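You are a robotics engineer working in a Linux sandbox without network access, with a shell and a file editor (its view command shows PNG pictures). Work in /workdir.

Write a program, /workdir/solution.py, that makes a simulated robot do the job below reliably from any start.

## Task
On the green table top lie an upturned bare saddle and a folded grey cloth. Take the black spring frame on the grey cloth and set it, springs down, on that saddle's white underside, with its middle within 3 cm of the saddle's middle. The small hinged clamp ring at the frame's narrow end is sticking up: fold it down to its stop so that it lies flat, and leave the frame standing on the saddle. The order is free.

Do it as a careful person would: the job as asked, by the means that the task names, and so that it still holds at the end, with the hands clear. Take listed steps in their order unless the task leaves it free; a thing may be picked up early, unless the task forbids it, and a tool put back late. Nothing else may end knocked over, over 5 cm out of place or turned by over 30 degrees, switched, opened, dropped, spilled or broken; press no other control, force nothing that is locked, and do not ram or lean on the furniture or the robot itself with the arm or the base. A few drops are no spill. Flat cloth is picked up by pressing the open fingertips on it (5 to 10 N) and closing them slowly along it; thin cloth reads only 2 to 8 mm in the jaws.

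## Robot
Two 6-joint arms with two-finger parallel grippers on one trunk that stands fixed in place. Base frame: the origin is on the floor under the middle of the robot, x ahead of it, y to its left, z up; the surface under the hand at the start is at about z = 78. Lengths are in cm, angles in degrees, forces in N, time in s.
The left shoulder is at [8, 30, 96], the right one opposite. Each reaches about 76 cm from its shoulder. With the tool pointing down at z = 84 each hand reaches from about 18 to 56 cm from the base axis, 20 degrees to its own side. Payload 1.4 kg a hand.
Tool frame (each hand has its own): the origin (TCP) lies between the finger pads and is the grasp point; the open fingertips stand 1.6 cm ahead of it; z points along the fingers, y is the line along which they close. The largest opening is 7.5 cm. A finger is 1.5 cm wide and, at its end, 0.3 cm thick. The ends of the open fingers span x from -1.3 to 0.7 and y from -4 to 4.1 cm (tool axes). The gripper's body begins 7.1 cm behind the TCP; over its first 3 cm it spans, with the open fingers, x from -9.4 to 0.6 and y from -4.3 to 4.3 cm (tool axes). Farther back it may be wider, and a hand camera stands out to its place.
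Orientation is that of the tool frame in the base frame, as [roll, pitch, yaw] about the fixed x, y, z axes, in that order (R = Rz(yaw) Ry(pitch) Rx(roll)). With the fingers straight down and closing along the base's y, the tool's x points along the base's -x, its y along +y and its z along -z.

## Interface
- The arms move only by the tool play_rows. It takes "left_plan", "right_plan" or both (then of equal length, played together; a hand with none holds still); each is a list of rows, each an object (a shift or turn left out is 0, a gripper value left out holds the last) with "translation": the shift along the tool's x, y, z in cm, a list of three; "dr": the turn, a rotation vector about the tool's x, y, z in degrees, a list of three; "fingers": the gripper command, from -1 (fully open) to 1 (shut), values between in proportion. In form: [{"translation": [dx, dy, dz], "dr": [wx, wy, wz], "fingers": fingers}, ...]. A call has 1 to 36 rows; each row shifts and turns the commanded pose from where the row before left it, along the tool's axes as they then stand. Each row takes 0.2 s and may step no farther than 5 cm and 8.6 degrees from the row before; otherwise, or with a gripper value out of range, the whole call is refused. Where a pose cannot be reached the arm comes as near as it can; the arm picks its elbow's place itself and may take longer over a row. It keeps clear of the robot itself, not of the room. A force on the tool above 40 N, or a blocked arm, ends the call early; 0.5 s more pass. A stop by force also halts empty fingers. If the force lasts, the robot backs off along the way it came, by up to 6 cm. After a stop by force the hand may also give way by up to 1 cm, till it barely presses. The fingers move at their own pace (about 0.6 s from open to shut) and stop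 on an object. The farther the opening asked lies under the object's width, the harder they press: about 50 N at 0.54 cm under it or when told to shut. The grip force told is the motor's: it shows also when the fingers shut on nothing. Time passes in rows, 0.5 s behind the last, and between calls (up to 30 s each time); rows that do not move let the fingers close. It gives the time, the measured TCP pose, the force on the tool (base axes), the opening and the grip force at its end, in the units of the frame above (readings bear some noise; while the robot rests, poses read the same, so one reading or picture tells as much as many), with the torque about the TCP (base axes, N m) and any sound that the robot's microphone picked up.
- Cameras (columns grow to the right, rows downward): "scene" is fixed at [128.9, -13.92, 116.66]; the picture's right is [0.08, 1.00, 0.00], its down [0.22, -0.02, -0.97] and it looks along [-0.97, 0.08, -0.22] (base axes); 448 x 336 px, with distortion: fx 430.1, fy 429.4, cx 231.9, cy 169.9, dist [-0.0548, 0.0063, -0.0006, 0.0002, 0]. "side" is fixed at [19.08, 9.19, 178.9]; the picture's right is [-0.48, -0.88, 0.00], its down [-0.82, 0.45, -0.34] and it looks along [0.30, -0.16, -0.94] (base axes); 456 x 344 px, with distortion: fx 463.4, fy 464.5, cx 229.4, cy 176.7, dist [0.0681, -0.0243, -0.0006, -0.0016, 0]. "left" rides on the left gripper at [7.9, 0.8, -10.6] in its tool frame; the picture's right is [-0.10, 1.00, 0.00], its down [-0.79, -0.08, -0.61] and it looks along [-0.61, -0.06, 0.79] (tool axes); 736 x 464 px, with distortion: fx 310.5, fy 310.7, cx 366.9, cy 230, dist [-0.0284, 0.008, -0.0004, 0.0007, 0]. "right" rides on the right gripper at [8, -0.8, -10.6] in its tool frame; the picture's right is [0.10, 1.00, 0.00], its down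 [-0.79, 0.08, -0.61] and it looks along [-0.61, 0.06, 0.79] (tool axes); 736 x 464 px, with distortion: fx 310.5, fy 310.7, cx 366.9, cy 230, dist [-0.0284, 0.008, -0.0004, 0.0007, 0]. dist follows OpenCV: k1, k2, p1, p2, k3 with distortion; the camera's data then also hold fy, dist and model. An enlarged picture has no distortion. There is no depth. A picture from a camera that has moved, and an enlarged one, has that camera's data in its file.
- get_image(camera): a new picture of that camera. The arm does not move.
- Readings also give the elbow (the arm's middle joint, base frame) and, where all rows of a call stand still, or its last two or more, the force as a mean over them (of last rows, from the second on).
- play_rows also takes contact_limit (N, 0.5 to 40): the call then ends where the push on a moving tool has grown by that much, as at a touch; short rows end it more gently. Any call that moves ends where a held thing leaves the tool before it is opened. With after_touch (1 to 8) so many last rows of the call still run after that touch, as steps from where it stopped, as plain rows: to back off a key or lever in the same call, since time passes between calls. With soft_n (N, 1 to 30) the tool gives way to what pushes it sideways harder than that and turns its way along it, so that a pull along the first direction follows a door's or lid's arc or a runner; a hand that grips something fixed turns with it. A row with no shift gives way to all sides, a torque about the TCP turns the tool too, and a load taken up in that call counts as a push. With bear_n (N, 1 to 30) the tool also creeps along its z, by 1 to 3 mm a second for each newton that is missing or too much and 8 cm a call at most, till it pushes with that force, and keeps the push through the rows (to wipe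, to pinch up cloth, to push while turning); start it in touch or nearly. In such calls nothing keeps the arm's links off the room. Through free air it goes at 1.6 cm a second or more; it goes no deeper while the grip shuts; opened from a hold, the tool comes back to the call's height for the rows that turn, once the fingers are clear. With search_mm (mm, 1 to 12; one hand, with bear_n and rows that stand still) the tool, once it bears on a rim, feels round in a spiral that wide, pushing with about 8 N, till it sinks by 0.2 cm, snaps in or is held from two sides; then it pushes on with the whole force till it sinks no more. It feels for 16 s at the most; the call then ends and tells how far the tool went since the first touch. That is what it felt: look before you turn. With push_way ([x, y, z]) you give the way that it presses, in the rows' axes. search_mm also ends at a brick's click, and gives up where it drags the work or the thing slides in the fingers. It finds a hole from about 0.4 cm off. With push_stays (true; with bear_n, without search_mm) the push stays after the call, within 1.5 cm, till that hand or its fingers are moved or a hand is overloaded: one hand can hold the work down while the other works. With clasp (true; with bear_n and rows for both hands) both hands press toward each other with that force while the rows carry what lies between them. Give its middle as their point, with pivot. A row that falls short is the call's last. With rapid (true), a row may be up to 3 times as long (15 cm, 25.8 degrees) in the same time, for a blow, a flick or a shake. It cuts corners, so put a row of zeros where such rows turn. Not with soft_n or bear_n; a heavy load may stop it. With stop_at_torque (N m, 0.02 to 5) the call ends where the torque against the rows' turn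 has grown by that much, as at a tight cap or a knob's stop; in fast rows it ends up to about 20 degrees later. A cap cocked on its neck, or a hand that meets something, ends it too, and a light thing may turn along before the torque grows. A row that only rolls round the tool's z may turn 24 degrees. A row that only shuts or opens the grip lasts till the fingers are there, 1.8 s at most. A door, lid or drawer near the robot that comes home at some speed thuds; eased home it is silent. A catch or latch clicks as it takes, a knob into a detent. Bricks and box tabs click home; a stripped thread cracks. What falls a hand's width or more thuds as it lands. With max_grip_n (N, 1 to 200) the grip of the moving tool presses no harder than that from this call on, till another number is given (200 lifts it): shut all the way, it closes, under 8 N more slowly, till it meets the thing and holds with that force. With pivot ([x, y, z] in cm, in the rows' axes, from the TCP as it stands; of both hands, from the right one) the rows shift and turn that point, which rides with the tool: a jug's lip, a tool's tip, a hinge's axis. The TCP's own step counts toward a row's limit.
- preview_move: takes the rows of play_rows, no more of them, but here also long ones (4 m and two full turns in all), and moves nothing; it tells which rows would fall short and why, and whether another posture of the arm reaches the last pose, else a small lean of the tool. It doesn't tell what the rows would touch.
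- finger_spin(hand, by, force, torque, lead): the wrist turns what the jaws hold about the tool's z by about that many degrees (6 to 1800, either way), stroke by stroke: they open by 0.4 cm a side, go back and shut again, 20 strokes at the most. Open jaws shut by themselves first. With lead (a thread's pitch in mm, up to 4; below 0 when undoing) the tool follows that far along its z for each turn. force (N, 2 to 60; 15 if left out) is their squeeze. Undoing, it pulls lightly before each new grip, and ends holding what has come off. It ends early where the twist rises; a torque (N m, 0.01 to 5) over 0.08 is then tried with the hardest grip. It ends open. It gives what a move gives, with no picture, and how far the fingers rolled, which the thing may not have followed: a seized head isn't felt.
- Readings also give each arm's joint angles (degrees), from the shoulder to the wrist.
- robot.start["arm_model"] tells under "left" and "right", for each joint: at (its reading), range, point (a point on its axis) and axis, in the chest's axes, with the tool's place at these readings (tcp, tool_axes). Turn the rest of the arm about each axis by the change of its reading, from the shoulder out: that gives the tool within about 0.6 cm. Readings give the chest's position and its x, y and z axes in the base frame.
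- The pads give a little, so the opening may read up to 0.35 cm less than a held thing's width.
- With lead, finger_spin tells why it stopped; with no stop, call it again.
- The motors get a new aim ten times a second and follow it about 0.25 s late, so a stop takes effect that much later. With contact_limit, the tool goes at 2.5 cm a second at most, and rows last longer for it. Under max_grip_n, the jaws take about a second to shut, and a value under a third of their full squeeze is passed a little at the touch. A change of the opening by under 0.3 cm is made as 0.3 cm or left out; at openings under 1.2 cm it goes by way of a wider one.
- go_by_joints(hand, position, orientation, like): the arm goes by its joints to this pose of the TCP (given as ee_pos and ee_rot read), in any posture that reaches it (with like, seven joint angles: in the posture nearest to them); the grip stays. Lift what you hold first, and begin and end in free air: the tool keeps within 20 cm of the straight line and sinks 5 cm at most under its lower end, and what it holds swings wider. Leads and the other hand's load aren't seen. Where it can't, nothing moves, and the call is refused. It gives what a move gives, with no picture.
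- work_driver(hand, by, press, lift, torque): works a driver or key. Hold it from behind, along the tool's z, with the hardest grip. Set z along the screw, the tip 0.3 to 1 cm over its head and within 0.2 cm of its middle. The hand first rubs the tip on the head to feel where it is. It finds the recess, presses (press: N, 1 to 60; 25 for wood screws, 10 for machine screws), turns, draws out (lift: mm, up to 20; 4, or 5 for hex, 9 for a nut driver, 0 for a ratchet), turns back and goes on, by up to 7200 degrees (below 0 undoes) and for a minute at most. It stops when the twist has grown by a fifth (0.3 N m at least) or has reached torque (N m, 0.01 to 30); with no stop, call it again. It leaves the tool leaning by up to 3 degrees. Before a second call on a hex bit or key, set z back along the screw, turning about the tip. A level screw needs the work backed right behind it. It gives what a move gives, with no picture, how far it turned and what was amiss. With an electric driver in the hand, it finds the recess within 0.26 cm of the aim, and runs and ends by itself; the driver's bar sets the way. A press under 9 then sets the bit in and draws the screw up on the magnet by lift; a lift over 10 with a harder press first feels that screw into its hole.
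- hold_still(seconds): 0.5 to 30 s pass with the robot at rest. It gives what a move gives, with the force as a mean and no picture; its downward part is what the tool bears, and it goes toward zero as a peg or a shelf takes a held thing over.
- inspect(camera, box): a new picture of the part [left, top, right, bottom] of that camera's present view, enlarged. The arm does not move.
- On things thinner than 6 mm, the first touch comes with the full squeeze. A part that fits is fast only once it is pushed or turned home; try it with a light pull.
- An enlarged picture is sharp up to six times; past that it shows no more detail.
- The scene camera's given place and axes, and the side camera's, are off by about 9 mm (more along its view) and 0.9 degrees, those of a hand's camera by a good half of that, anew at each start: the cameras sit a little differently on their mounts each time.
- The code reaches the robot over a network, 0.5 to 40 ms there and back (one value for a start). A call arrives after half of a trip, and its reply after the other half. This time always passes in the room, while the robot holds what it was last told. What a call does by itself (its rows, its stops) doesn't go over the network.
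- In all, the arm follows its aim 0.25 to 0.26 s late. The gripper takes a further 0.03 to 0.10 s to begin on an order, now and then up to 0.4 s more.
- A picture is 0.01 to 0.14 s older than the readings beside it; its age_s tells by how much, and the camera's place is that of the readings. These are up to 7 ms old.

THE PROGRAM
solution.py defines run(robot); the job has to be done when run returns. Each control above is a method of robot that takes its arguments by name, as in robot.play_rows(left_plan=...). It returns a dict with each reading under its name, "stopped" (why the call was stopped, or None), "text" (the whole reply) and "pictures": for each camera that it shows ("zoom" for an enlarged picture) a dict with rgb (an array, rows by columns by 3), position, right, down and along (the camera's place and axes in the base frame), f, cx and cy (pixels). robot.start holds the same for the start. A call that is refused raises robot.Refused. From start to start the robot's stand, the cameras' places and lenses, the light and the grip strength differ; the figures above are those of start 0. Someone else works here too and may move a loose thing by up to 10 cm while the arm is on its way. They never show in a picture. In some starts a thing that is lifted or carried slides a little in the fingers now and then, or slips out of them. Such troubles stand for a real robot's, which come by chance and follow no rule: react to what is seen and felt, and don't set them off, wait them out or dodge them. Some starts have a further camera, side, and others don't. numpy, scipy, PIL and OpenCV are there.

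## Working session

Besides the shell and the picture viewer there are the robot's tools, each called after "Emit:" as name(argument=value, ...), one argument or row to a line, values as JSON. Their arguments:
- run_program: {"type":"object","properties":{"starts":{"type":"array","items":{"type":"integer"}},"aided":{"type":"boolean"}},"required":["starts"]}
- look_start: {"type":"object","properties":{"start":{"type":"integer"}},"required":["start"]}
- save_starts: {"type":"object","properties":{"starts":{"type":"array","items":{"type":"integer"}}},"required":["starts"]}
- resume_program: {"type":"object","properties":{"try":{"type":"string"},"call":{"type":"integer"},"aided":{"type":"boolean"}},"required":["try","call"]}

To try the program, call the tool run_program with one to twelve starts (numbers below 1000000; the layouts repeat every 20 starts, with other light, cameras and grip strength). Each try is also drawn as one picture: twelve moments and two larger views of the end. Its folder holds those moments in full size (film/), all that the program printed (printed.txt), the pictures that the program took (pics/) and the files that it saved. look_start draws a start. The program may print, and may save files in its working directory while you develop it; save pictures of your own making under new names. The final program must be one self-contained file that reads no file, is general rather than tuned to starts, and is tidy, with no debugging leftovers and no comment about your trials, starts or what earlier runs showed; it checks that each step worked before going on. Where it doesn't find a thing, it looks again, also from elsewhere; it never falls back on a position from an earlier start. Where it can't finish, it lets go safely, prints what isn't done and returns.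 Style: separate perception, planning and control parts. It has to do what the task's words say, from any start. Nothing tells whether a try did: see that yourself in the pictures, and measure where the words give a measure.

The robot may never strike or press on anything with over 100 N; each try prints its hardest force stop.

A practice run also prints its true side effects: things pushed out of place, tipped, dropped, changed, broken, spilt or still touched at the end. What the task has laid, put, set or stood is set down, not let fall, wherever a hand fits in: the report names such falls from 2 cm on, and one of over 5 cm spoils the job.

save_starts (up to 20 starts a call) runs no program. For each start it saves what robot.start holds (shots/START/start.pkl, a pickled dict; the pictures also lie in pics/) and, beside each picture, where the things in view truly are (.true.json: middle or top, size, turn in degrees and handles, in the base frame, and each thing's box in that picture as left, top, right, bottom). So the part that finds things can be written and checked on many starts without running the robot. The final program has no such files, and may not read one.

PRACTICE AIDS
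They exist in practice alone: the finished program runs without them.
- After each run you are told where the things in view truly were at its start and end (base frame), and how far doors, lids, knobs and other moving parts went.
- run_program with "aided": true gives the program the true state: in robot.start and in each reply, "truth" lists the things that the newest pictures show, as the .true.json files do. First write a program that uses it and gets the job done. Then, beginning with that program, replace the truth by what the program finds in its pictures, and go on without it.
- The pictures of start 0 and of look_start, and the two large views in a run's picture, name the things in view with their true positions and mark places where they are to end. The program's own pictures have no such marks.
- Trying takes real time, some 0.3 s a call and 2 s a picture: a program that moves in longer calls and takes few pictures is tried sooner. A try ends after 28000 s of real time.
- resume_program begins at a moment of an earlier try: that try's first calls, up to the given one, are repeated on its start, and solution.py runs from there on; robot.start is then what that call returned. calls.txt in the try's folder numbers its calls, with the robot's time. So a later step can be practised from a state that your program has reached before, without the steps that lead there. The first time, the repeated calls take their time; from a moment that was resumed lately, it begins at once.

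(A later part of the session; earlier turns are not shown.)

View /workdir/m_side.png

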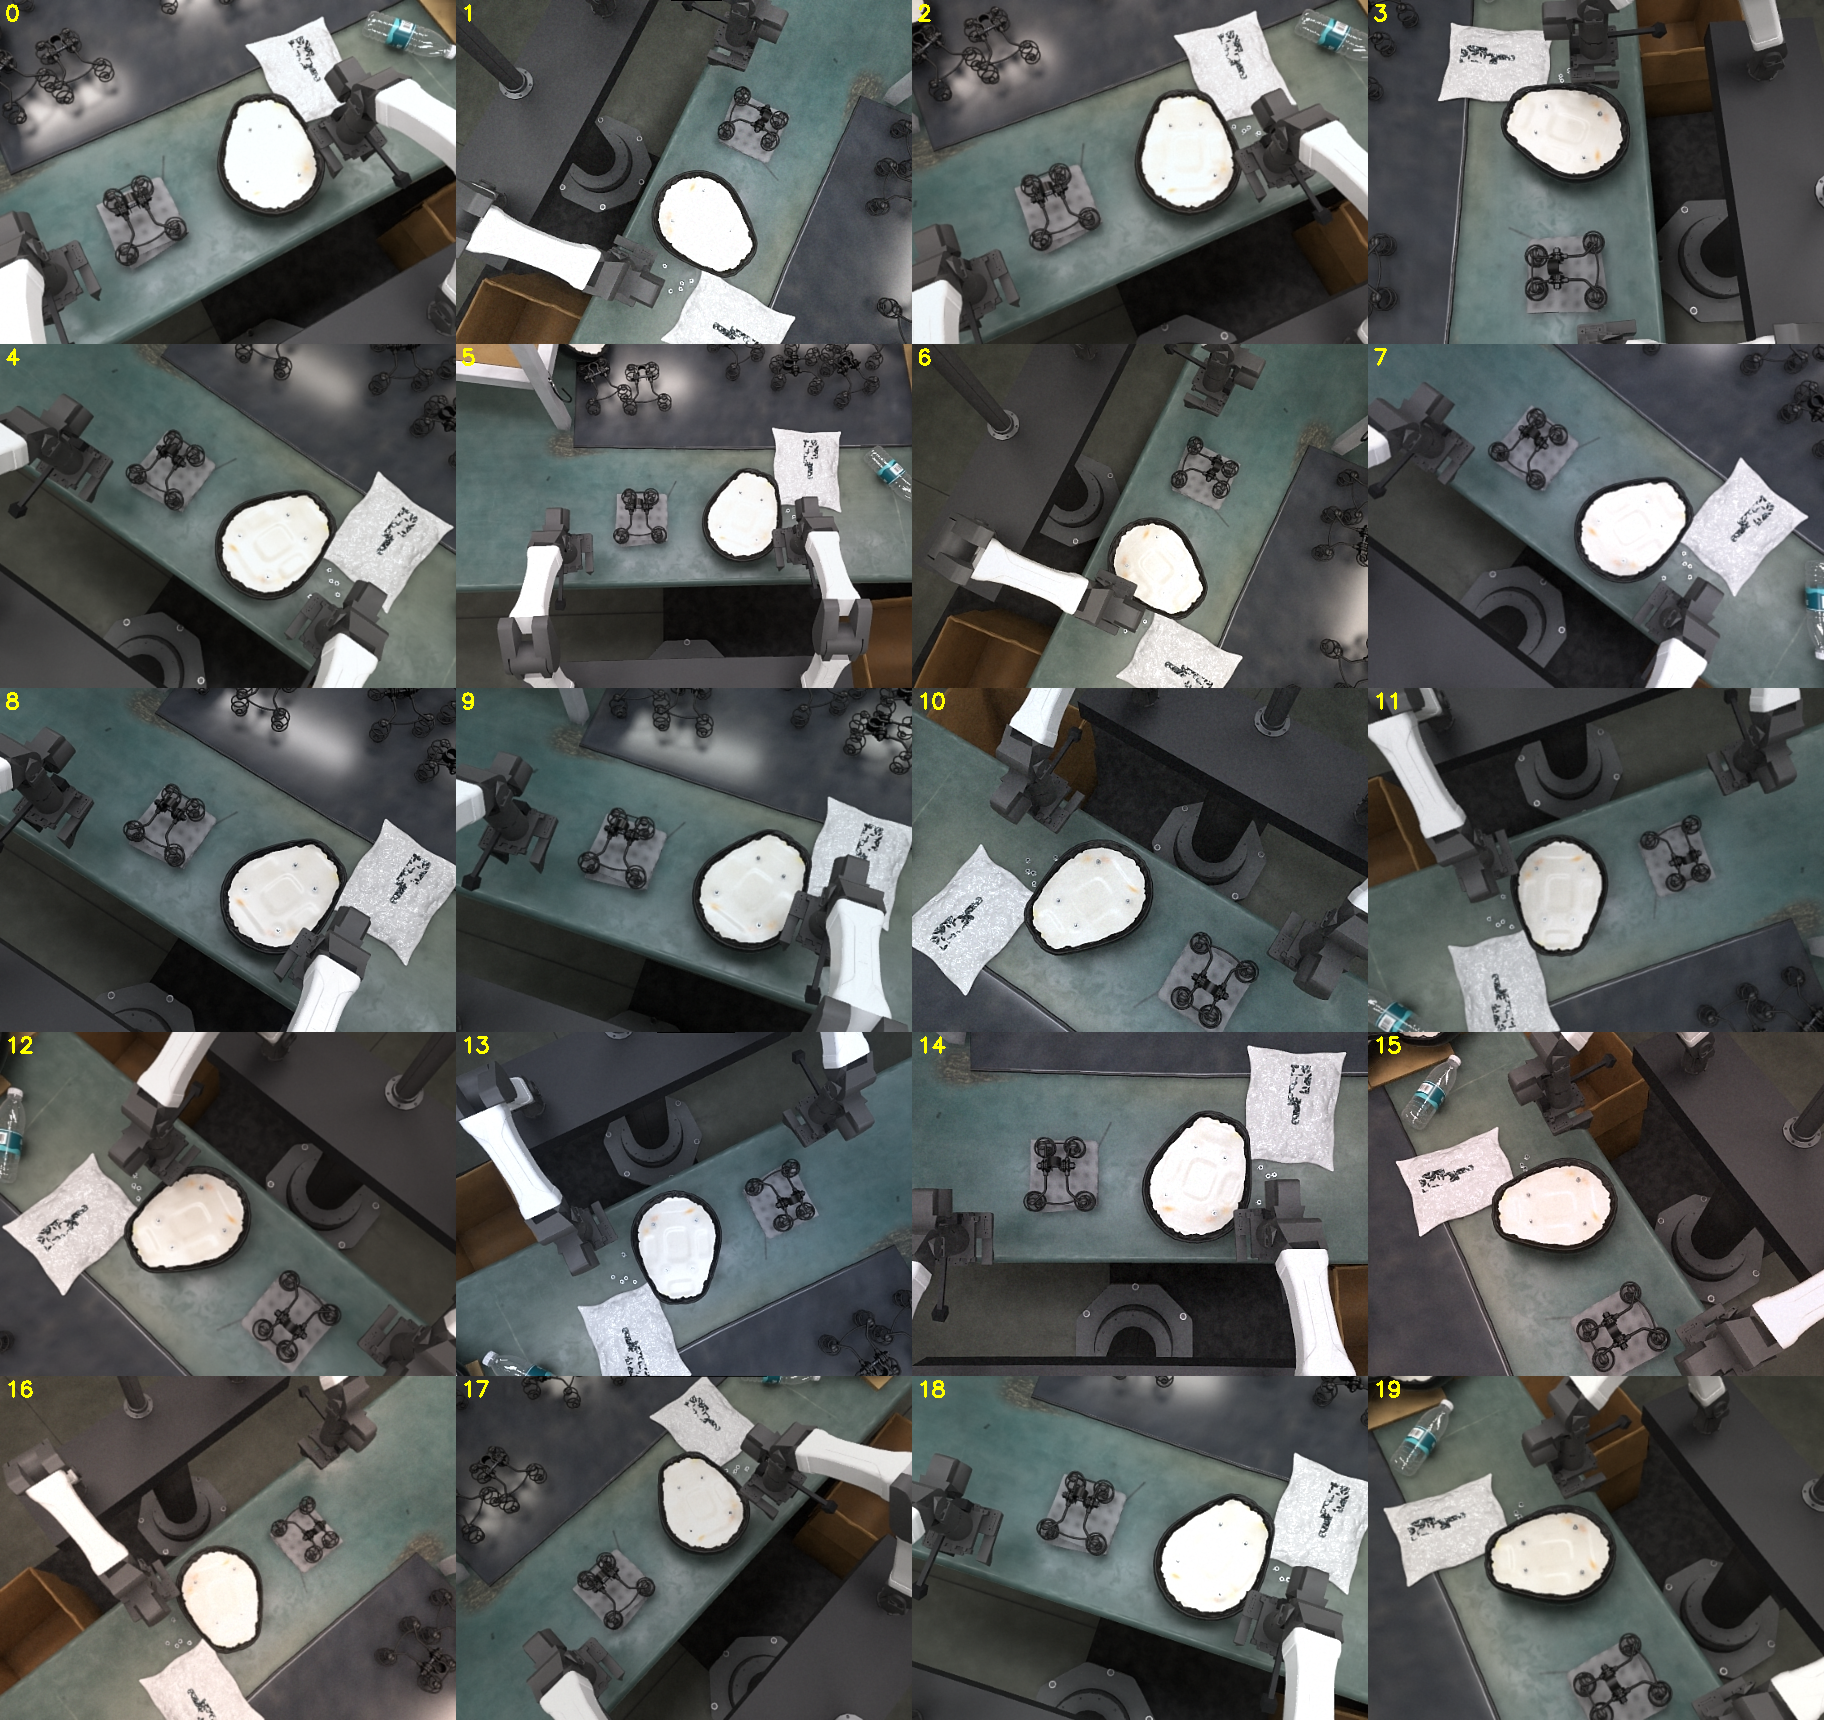

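View /workdir/m_scene.png

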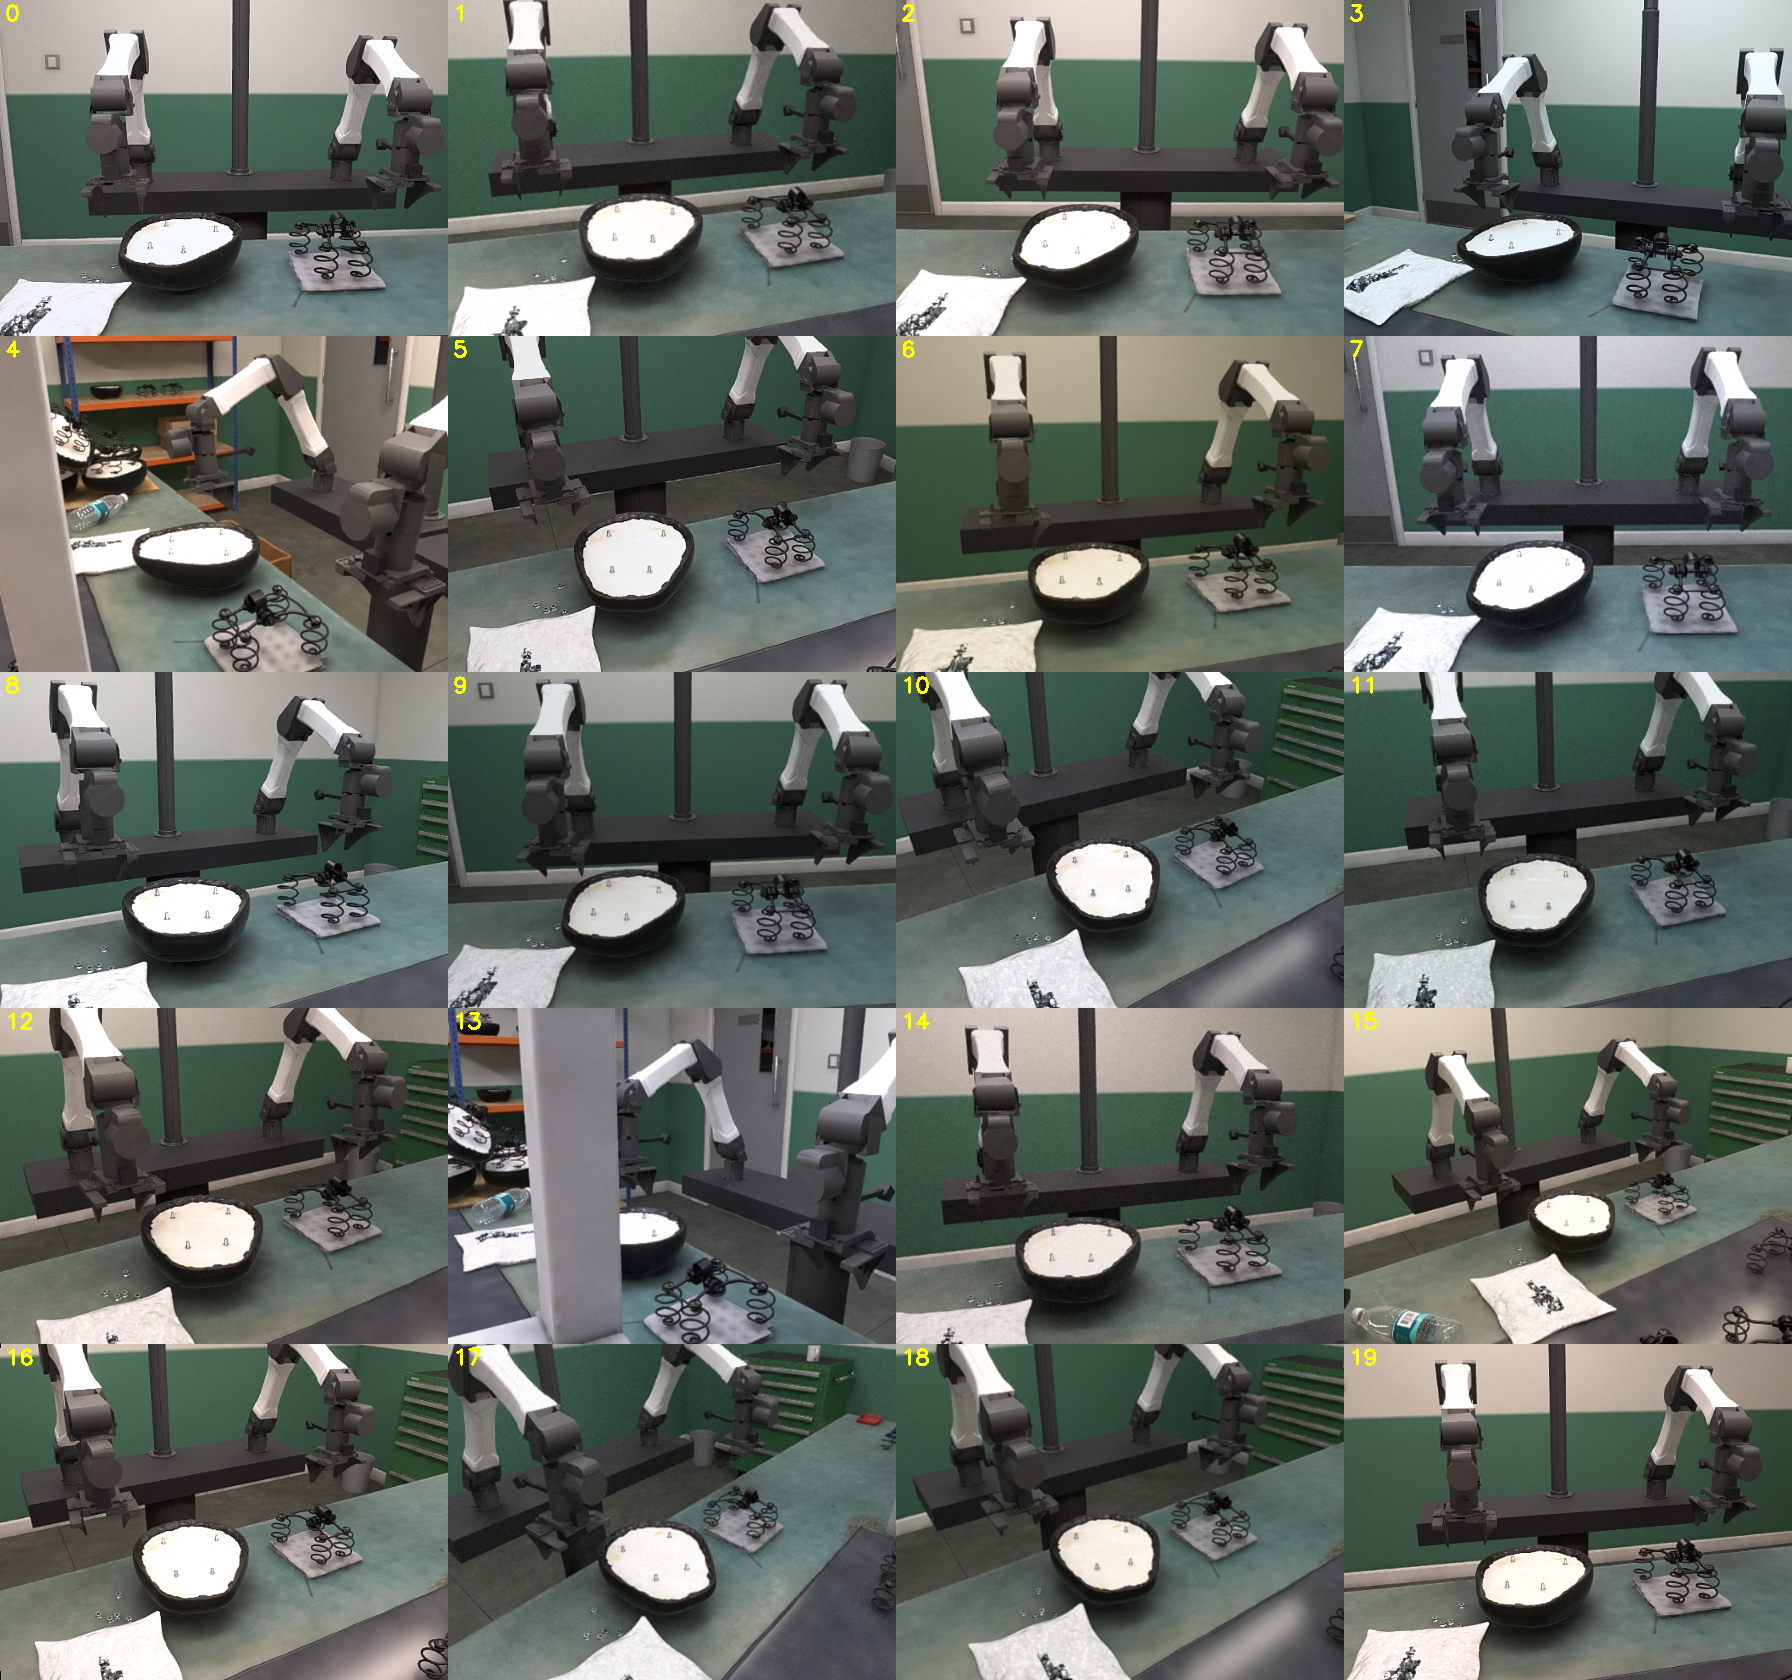

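```bash
mkdir -p /workdir/dev && cd /workdir && cat > dev/base.py <<'E'
import numpy as np, cv2, pickle, time
from scipy.spatial.transform import Rotation as Rot
def rpy(r): return Rot.from_euler('xyz', r, degrees=True).as_matrix()
def pose(rd,h): return np.array(rd[h+'_ee_pos'],float), rpy(rd[h+'_ee_rot'])
def rows_between(p0,R0,p1,R1,step=4.0,ang=7.5,fingers=None):
    rv=Rot.from_matrix(R0.T@R1).as_rotvec()
    n=int(max(1,np.ceil(np.linalg.norm(p1-p0)/step),np.ceil(np.degrees(np.linalg.norm(rv))/ang)))
    rows=[];R=R0
    for i in range(n):
        r={'translation':(R.T@((p1-p0)/n)).tolist(),'dr':np.degrees(rv/n).tolist()}
        if fingers is not None: r['fingers']=fingers
        rows.append(r); R=R@Rot.from_rotvec(rv/n).as_matrix()
    return rows
def Rz(a): return Rot.from_euler('z',a,degrees=True).as_matrix()
def Ry(a): return Rot.from_euler('y',a,degrees=True).as_matrix()
def Rx(a): return Rot.from_euler('x',a,degrees=True).as_matrix()
DOWN=np.diag([-1.,1,-1])
class Arm:
    def __init__(s,robot,h):
        s.r=robot;s.h=h;s.p,s.R=pose(robot.start,h);s.last=robot.start
    def go(s,p,R,step=4.0,ang=7.5,fingers=None,**kw):
        p=np.array(p,float)
        rows=rows_between(s.p,s.R,p,R,step,ang,fingers)
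        while rows:
            s.last=s.r.play_rows(**{s.h+'_plan':rows[:36]},**kw); rows=rows[36:]
        s.p,s.R=p,R
        q,Q=pose(s.last,s.h)
        print(s.h,'cmd',p.round(2),'err',(q-p).round(2),np.degrees(Rot.from_matrix(Q@R.T).as_rotvec()).round(1),'F',s.last[s.h+'_wrist_force'],s.last['stopped'],'w',s.last[s.h+'_width'],'t',s.last['t'],'J',s.last[s.h+'_joint angles'])
        return s.last
E
cat dev/base.py > solution.py; cat >> solution.py <<'E'
def run(robot):
    log=[]
    def keep(r): log.append(r); return r
    keep(robot.inspect(camera='scene',box=[280,200,400,290]))
    keep(robot.inspect(camera='side',box=[90,170,200,280]))
    keep(robot.inspect(camera='scene',box=[110,200,250,300]))
    L=Arm(robot,'left'); R=Arm(robot,'right')
    L.go([40,30,100],DOWN); print(L.last['text']); print(L.last['pictures'].keys())
    R.go([36,-36,100],DOWN)
    for p,Q in [([44,13,100],DOWN),([52,13,100],Ry(0)@DOWN),([52,13,100],Ry(25)@DOWN),([52,22,98],Rz(-80)@DOWN),([48,-16,100],Rz(-25)@DOWN)]:
        L.go(p,Q)
        r=keep(robot.get_image(camera='left'))
    print(r['text'])
    pickle.dump(log,open('log.pkl','wb'))
E
```

```text
(no output)
```

Emit:
run_program(
  starts=[0],
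  aided=true,
)

```text
start 0: the program ran to its end; ended at 11 s after 15 calls; force stops 0; side effects: none; picture: runs/002_start0/film.png
truly, at the start (base frame, cm): spring frame middle [51.9, 13.0, 84.3], turned -90.0 degrees; bicycle saddle middle [50.9, -17.6, 82.4], turned -111.0 degrees; seat post clamp middle [53.6, 13.0, 89.3], turned to 80.0 degrees (shut 0.0, open 100.0); flange nut middle [46.0, -31.6, 78.3], turned -50.0 degrees; flange nut middle [50.1, -36.6, 78.3], turned -21.0 degrees; flange nut middle [52.0, -33.7, 78.3], turned -67.0 degrees; flange nut middle [52.2, -35.0, 78.3], turned -44.0 degrees; flange nut middle [53.9, -32.0, 78.3], turned -90.0 degrees; folded cleaning cloth middle [52.0, 13.0, 79.0], turned -90.0 degrees; torn bag of nuts middle [67.2, -38.7, 79.4]; water bottle middle [62.9, -65.0, 81.0], turned -53.0 degrees; bottle cap middle [54.3, -71.6, 81.0], turned -53.0 degrees
truly, at the end (base frame, cm): spring frame middle [51.9, 13.0, 84.3], turned -90.0 degrees; bicycle saddle middle [50.9, -17.6, 82.4], turned -111.0 degrees; seat post clamp middle [53.6, 13.0, 89.3], turned to 80.0 degrees (shut 0.0, open 100.0); flange nut middle [46.0, -31.6, 78.3], turned -50.0 degrees; flange nut middle [50.1, -36.6, 78.3], turned -21.0 degrees; flange nut middle [52.0, -33.7, 78.3], turned -67.0 degrees; flange nut middle [52.2, -35.0, 78.3], turned -44.0 degrees; flange nut middle [53.9, -32.0, 78.3], turned -90.0 degrees; folded cleaning cloth middle [52.0, 13.0, 79.0], turned -90.0 degrees; torn bag of nuts middle [67.2, -38.7, 79.4]; water bottle middle [62.9, -65.0, 81.0], turned -53.0 degrees; bottle cap middle [54.3, -71.6, 81.0], turned -53.0 degrees
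truly, parts that move: seat post clamp turns from 0 (shut) to 100 (open) degrees: 80 at the start, 80 to 80 on the way, 80 at the end
left cmd [ 40.  30. 100.] err [-0.05  0.12  0.13] [-0.2 -0.1  0.1] F [-9.8, -0.1, -3.8] None w 7.5 t 1.4 J [-0.3, 25.7, 0.0, 68.1, 86.1, 89.8, -0.2]
t: 1.4
left_ee_pos: [39.95, 30.12, 100.13]
left_ee_rot: [-179.8, 0.1, -179.9]
left_wrist_force: [-9.8, -0.1, -3.8]
left_torque: [-0.03, -0.1, 0.0]
left_width: 7.5
left_gripper_force: 0.1
left_joint angles: [-0.3, 25.7, 0.0, 68.1, 86.1, 89.8, -0.2]
left_elbow: [19.4, 30.09, 119.8]
right_ee_pos: [39.49, -30.08, 88.5]
right_ee_rot: [179.7, -0.5, 180.0]
right_wrist_force: [0.7, -0.2, 0.1]
right_torque: [0.04, 0.05, 0.0]
right_width: 7.5
right_gripper_force: 0.1
right_joint angles: [-0.3, 26.7, 0.0, 93.3, 60.4, 89.7, -0.3]
right_elbow: [19.91, -30.09, 119.6]
left joints allow a turn about the tool's z of: [120.0, -120.0]
chest position: [-0.0, 0.0, 96.0]
chest axes: [[1.0, 0.0, 0.0], [0.0, 1.0, 0.0], [0.0, 0.0, 1.0]]
dict_keys([])
right cmd [ 36. -36. 100.] err [ 0.03  0.08 -0.43] [ 0.3  0.9 -0.2] F [3.2, 0.1, -1.6] None w 7.5 t 2.7 J [-9.8, 18.1, 0.0, 80.0, 82.7, 89.8, -9.6]
left cmd [ 44.  13. 100.] err [-2.63 10.2  -0.03] [-0.4 -0.7 -0.1] F [-5.2, 1.3, -2.3] None w 7.5 t 3.9 J [9.6, 30.4, 0.0, 61.3, 87.5, 89.7, 9.5]
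left cmd [ 52.  13. 100.] err [-10.4   10.19  -0.08] [-0.4 -0.9 -0.1] F [-4.6, 1.7, -1.6] None w 7.5 t 4.7 J [9.6, 30.8, 0.0, 60.8, 87.5, 89.8, 9.5]
left cmd [ 52.  13. 100.] err [-10.32  10.18  -0.21] [ -0.3 -25.6  -0. ] F [-4.6, 1.0, -2.6] None w 7.5 t 5.5 J [9.6, 31.2, 0.0, 60.4, 87.7, 89.8, 9.5]
left cmd [52. 22. 98.] err [-9.32 10.16 -0.3 ] [  0.3 -25.1   0.2] F [5.3, -1.1, 2.0] None w 7.5 t 8.5 J [4.2, 0.5, 0.0, 109.2, 45.3, 92.1, -76.1]
left cmd [ 48. -16. 100.] err [-9.87 10.28 -1.7 ] [ -0.5 -25.4   0. ] F [-6.8, 10.9, -5.2] None w 7.5 t 11.1 J [52.6, 46.0, 0.0, 39.7, 77.8, 109.6, 24.8]
taken
```

```bash
cd /workdir; ls runs/002_start0 runs/002_start0/pics; cat runs/002_start0/calls.txt | cut -c1-200; python3 - <<'E'
import pickle
log=pickle.load(open('/workdir/runs/002_start0/log.pkl','rb'))
for r in log:
    print(list(r.keys())[:40]); 
    for k,p in r['pictures'].items(): print(k,{a:(b.shape if a=='rgb' else b) for a,b in p.items()})
E
```

```text
runs/002_start0:
calls.txt
film
film.png
log.pkl
pics
printed.txt
solution.py

runs/002_start0/pics:
000_left.json
000_left.png
000_right.json
000_right.png
000_scene.json
000_scene.png
000_side.json
000_side.png
001_zoom.json
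001_zoom.png
002_zoom.json
002_zoom.png
003_zoom.json
003_zoom.png
007_left.json
007_left.png
009_left.json
009_left.png
012_left.json
012_left.png
014_left.json
014_left.png
017_left.json
017_left.png
1 0.1 s inspect
2 0.2 s inspect
3 0.2 s inspect
4 1.4 s play_rows
5 2.7 s play_rows
6 3.9 s play_rows
7 3.9 s get_image
8 4.7 s play_rows
9 4.7 s get_image
10 5.5 s play_rows
11 5.5 s get_image
12 8.5 s play_rows
13 8.5 s get_image
14 11.1 s play_rows
15 11.1 s get_image
['stopped', 'text', '3.63 times; it has an f, cx and cy of its own', 'truth', 'pictures']
zoom {'position': array([128.9 , -13.92, 116.66]), 'right': array([0.0815, 0.9967, 0.    ]), 'down': array([ 0.223 , -0.0182, -0.9746]), 'along': array([-0.9714,  0.0795, -0.2238]), 'f': 1559.8, 'cx': -172.1, 'cy': -109.6, 'age_s': 0.028, 'rgb': (333, 448, 3)}
['stopped', 'text', '3.17 times; it has an f, cx and cy of its own', 'truth', 'pictures']
zoom {'position': array([ 19.08,   9.19, 178.9 ]), 'right': array([-0.4792, -0.8777,  0.    ]), 'down': array([-0.8249,  0.4504, -0.3417]), 'along': array([ 0.2999, -0.1638, -0.9398]), 'f': 1469.2, 'cx': 493.6, 'cy': 21.0, 'age_s': 0.024, 'rgb': (347, 456, 3)}
['stopped', 'text', '3.17 times; it has an f, cx and cy of its own', 'truth', 'pictures']
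zoom {'position': array([128.9 , -13.92, 116.66]), 'right': array([0.0815, 0.9967, 0.    ]), 'down': array([ 0.223 , -0.0182, -0.9746]), 'along': array([-0.9714,  0.0795, -0.2238]), 'f': 1363.2, 'cx': 390.2, 'cy': -90.2, 'age_s': 0.027, 'rgb': (333, 448, 3)}
['stopped', 'text', 'taken', 'truth', 'pictures']
left {'position': array([ 33.27,  24.08, 110.42]), 'right': array([ 0.0982,  0.9951, -0.0066]), 'down': array([ 0.7802, -0.073 ,  0.6213]), 'along': array([ 0.6179, -0.0662, -0.7835]), 'f': 310.5, 'cx': 366.9, 'cy': 230.0, 'fy': 310.7, 'dist': array([-0.0284,  0.008 , -0.0004,  0.0007,  0.    ]), 'model': 'radial', 'age_s': 0.021, 'rgb': (464, 736, 3)}
['stopped', 'text', 'taken', 'truth', 'pictures']
left {'position': array([ 33.48,  24.1 , 110.32]), 'right': array([ 0.0975,  0.9952, -0.0058]), 'down': array([ 0.7781, -0.0726,  0.624 ]), 'along': array([ 0.6205, -0.0654, -0.7815]), 'f': 310.5, 'cx': 366.9, 'cy': 230.0, 'fy': 310.7, 'dist': array([-0.0284,  0.008 , -0.0004,  0.0007,  0.    ]), 'model': 'radial', 'age_s': 0.027, 'rgb': (464, 736, 3)}
['stopped', 'text', 'taken', 'truth', 'pictures']
left {'position': array([ 33.6 ,  24.06, 110.21]), 'right': array([ 0.0973,  0.9952, -0.0055]), 'down': array([ 0.781 , -0.0729,  0.6202]), 'along': array([ 0.6169, -0.0647, -0.7845]), 'f': 310.5, 'cx': 366.9, 'cy': 230.0, 'fy': 310.7, 'dist': array([-0.0284,  0.008 , -0.0004,  0.0007,  0.    ]), 'model': 'radial', 'age_s': 0.024, 'rgb': (464, 736, 3)}
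['stopped', 'text', 'taken', 'truth', 'pictures']
left {'position': array([ 37.6 ,  40.08, 106.99]), 'right': array([0.9033, 0.0799, 0.4214]), 'down': array([-0.1994, -0.7916,  0.5776]), 'along': array([ 0.3797, -0.6058, -0.6992]), 'f': 310.5, 'cx': 366.9, 'cy': 230.0, 'fy': 310.7, 'dist': array([-0.0284,  0.008 , -0.0004,  0.0007,  0.    ]), 'model': 'radial', 'age_s': 0.02, 'rgb': (464, 736, 3)}
['stopped', 'text', 'taken', 'truth', 'pictures']
left {'position': array([ 27.37,  -1.54, 104.81]), 'right': array([0.4595, 0.863 , 0.2099]), 'down': array([ 0.3534, -0.3945,  0.8483]), 'along': array([ 0.8148, -0.3156, -0.4862]), 'f': 310.5, 'cx': 366.9, 'cy': 230.0, 'fy': 310.7, 'dist': array([-0.0284,  0.008 , -0.0004,  0.0007,  0.    ]), 'model': 'radial', 'age_s': 0.041, 'rgb': (464, 736, 3)}
```

```bash
cd /workdir; cat > dev/mont.py <<'E'
import sys,cv2,numpy as np
out=sys.argv[1]; cols=int(sys.argv[2]); W=int(sys.argv[3]); ims=[]
for f in sys.argv[4:]:
    im=cv2.imread(f); im=cv2.resize(im,(W,int(im.shape[0]*W/im.shape[1])),interpolation=cv2.INTER_AREA if W<im.shape[1] else cv2.INTER_CUBIC)
    im=(255*(im/255.)**0.75).astype(np.uint8)
    cv2.putText(im,f.split('/')[-1][:-4],(3,14),0,0.5,(0,255,255),1); ims.append(im)
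H=max(i.shape[0] for i in ims)
ims=[np.pad(i,((0,H-i.shape[0]),(0,0),(0,0))) for i in ims]
while len(ims)%cols: ims.append(np.zeros_like(ims[0]))
cv2.imwrite(out,np.vstack([np.hstack(ims[r:r+cols]) for r in range(0,len(ims),cols)]))
E
P=runs/002_start0/pics; python3 dev/mont.py v.png 2 736 $P/001_zoom.png $P/002_zoom.png $P/003_zoom.png $P/014_left.png $P/012_left.png $P/017_left.png
```

```text
(no output)
```

View /workdir/v.png

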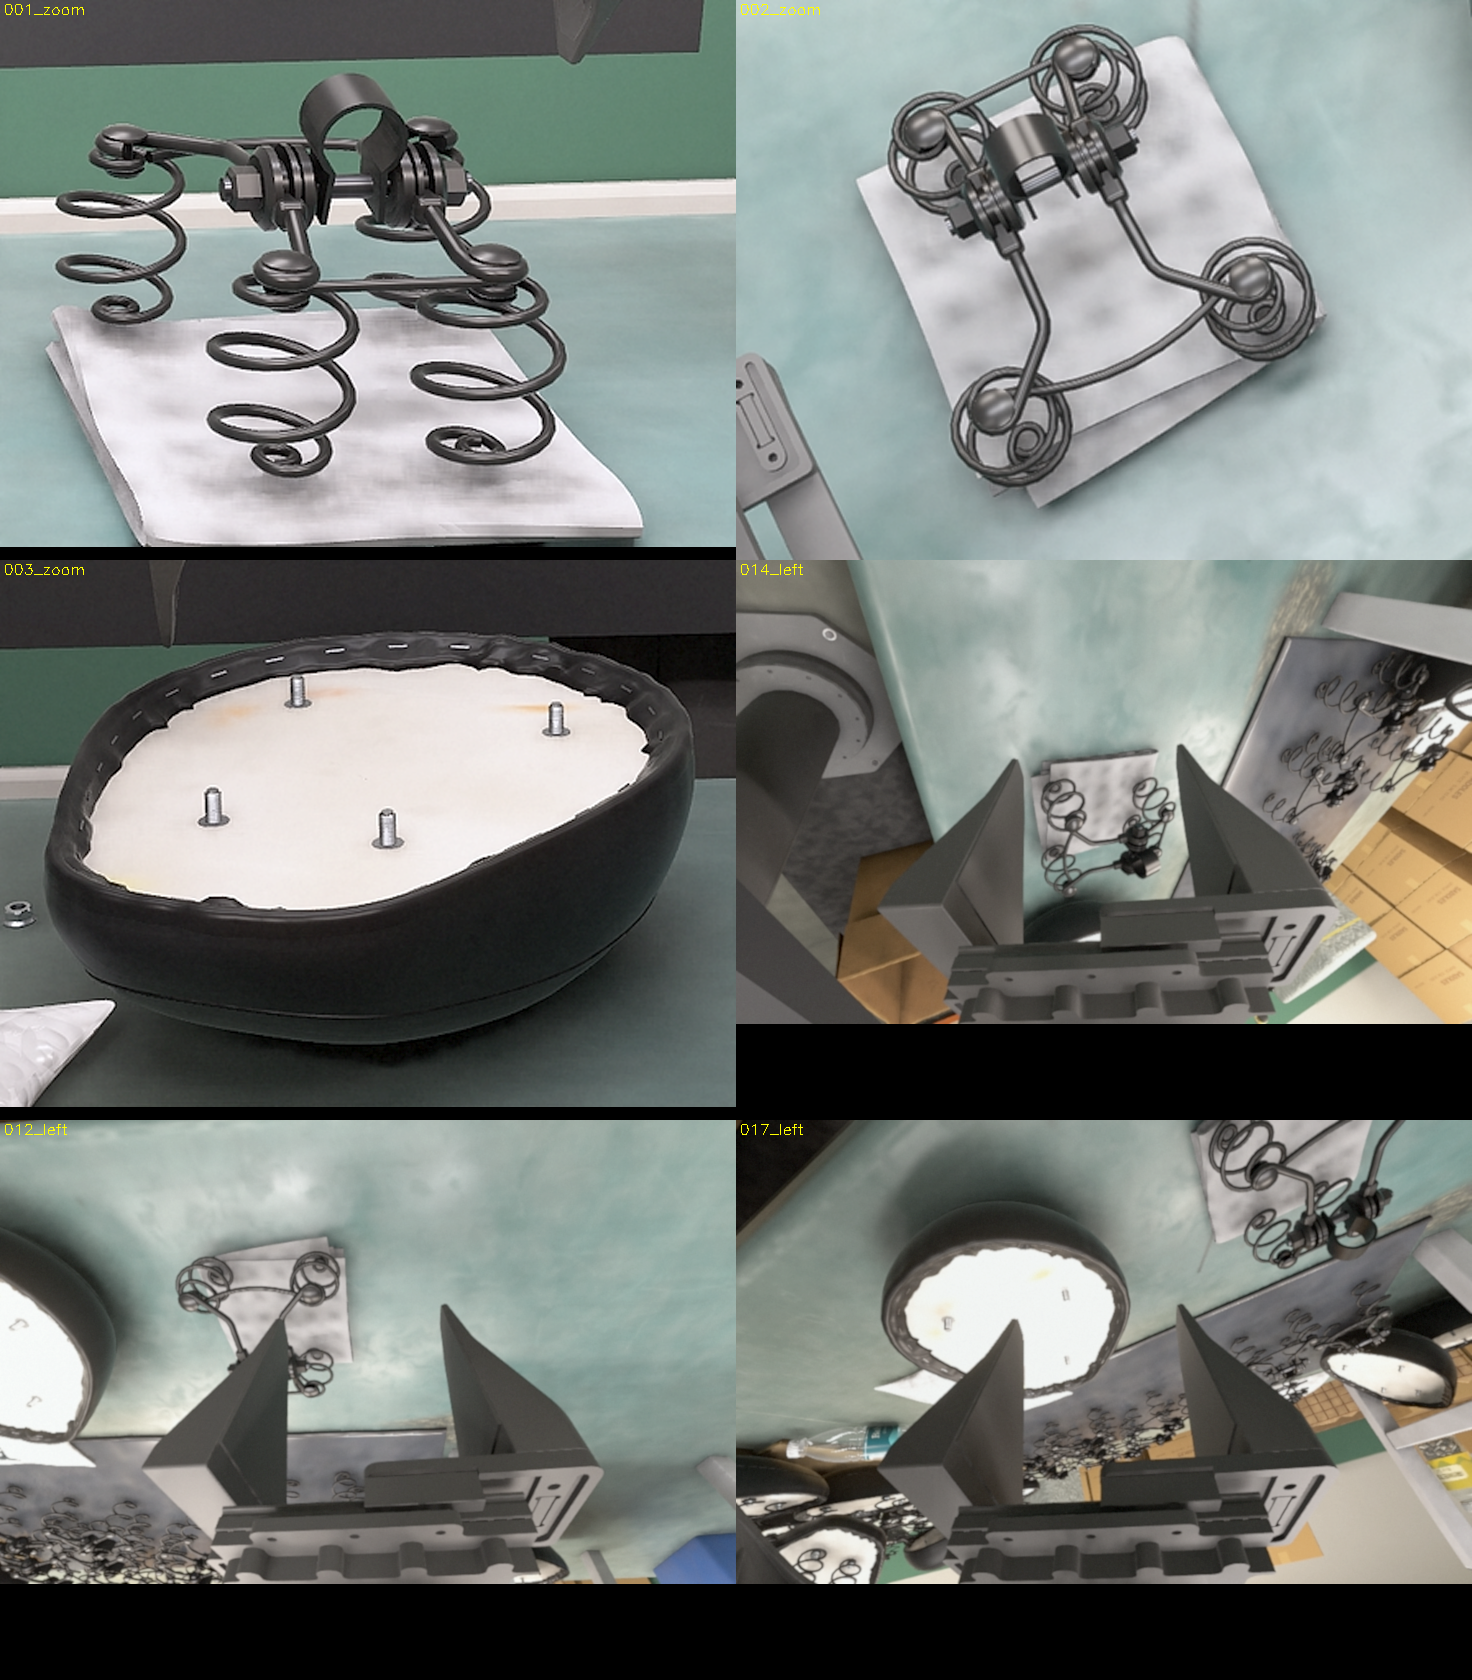

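```bash
cd /workdir && cat >> dev/base.py <<'E'
class Kin:
    def __init__(s,start,h):
        m=start['arm_model'][h]; C=np.array(start['chest axes'],float).T; c=np.array(start['chest position'],float)
        s.idx=[i for i,a in enumerate(m['axis']) if np.linalg.norm(a)>0.5]
        s.q0=np.array(m['at'])[s.idx]; s.lim=np.array(m['range'])[s.idx]
        s.pt=np.array(m['point'])[s.idx]@C.T+c; ax=np.array(m['axis'])[s.idx]@C.T; s.ax=ax/np.linalg.norm(ax,axis=1)[:,None]
        s.p=C@np.array(m['tcp'])+c; s.R=Rot.from_matrix(C@np.array(m['tool_axes']).T).as_matrix()
    def fk(s,q):
        R=np.eye(3);t=np.zeros(3);P=[];A=[]
        for a,p,d in zip(s.ax,s.pt,np.radians(q-s.q0)):
            P.append(R@p+t);A.append(R@a)
            r=cv2.Rodrigues(a*d)[0]; t=t+R@(p-r@p); R=R@r
        return R@s.p+t,R@s.R,np.array(P),np.array(A)
    def ik(s,p,R,q=None,margin=3):
        q=(s.q0 if q is None else q).copy()
        for it in range(60):
            x,X,P,A=s.fk(q)
            e=np.r_[p-x,15*cv2.Rodrigues(R@X.T)[0].ravel()]
            if np.linalg.norm(e)<0.02: break
            J=np.vstack([np.cross(A,x-P).T,15*A.T])
            d=np.linalg.solve(J.T@J+0.5*np.eye(6),J.T@e)
            d*=min(1,0.4/np.abs(d).max())
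            q=np.clip(q+np.degrees(d),s.lim[:,0]+margin,s.lim[:,1]-margin)
        return q,np.linalg.norm(e)
def tool(yaw,tilt,roll=0): return Rz(yaw)@Ry(-tilt)@DOWN@Rz(roll)
def proj(pic,P):
    d=np.atleast_2d(P)-pic['position']; z=d@pic['along']; x=d@pic['right']/z; y=d@pic['down']/z
    if 'dist' in pic:
        k1,k2,p1,p2,k3=pic['dist']; r=x*x+y*y; f=1+k1*r+k2*r*r+k3*r**3
        x,y=x*f+2*p1*x*y+p2*(r+2*x*x),y*f+p1*(r+2*y*y)+2*p2*x*y
    return np.c_[pic['f']*x+pic['cx'],pic.get('fy',pic['f'])*y+pic['cy']]
def truth(r): return {t['name']:t for t in (r['truth']['things'] if isinstance(r['truth'],dict) else r['truth'])}
E
python3 - <<'E'
import sys; sys.path.insert(0,'/workdir/dev')
from base import *
s=pickle.load(open('/workdir/shots/0/start.pkl','rb'))
for h,name,P,yaws in [('left','frame',(56.9,13,88),(0,)),('left','frame up',(56.9,13,97),(0,)),('left','saddle',(55.9,-17.6,93),(-21,-30,-45)),('left','saddle up',(55.9,-17.6,97),(-21,-30,-45)),('left','saddleA up',(50.9,-17.6,97),(-21,-30,-45)),('right','frame',(56.9,18,88),(0,45,90)),('right','frame up',(56.9,18,97),(0,45,90)),('right','saddle up',(55.9,-12.6,97),(-21,0,45,69))]:
    K=Kin(s,h)
    for yaw in yaws:
        ok=[t for t in range(0,95,5) if K.ik(np.array(P,float),tool(yaw,t))[1]<0.1]
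        print(h,name,yaw,ok[:1],ok[-1:], K.ik(np.array(P,float),tool(yaw,ok[0]))[0].round(0) if ok else '')
E
cat dev/base.py > solution.py; cat >> solution.py <<'E'
def run(robot):
    log=[]
    T=truth(robot.start)
    for name,rad in (('spring frame',12),('bicycle saddle',17)):
        c=np.array(T[name]['centre'])+[0,0,1]
        for cam in ('scene','side'):
            if cam not in robot.start['pictures']: continue
            pic=robot.start['pictures'][cam]
            u=proj(pic,c)[0]; r=rad*pic['f']/np.linalg.norm(c-pic['position']); H,W=pic['rgb'].shape[:2]
            box=[int(max(0,u[0]-r)),int(max(0,u[1]-r*.8)),int(min(W,u[0]+r)),int(min(H,u[1]+r*.8))]
            z=robot.inspect(camera=cam,box=box)
            log.append((name,cam,T[name],z['pictures']['zoom']))
    pickle.dump(log,open('log.pkl','wb'))
E
```

```text
left frame 0 [20] [90] [19. 59. 39. 63. 96. 18.]
left frame up 0 [30] [90] [ 20.  47.  42.  62. 100.  18.]
left saddle -21 [60] [90] [ 48.  70.  25.  28. 113.  14.]
left saddle -30 [60] [90] [ 47.  64.  38.  20. 104.   8.]
left saddle -45 [60] [90] [43. 61. 42. 16. 89. -1.]
left saddle up -21 [65] [90] [ 49.  63.  34.  21. 115.  13.]
left saddle up -30 [60] [90] [ 47.  71.  14.  36. 104.   8.]
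left saddle up -45 [60] [90] [43. 63. 29. 28. 89. -1.]
left saddleA up -21 [55] [90] [ 52.  64.  24.  42. 115.  19.]
left saddleA up -30 [55] [90] [ 50.  57.  38.  32. 106.  12.]
left saddleA up -45 [50] [90] [47. 68. 14. 48. 92.  1.]
right frame 0 [75] [90] [ 53.  80.  26.   8. 141.  19.]
right frame 45 [55] [90] [43. 80. 14. 32. 88. -1.]
right frame 90 [80] [90] [ 32.  82.  26.  -0.  34. -15.]
right frame up 0 [80] [90] [ 54.  75.  22.  10. 142.  13.]
right frame up 45 [65] [90] [43. 60. 39. 16. 88. -1.]
right frame up 90 [85] [90] [32. 75. 26. -2. 32. -8.]
right saddle up -21 [30] [90] [ 23.  52.  33.  72. 110.  40.]
right saddle up 0 [25] [90] [20. 55. 26. 75. 98. 19.]
right saddle up 45 [25] [90] [ 18.  59.  18.  80.  79. -25.]
right saddle up 69 [35] [90] [ 14.  50.  37.  71.  62. -50.]
```

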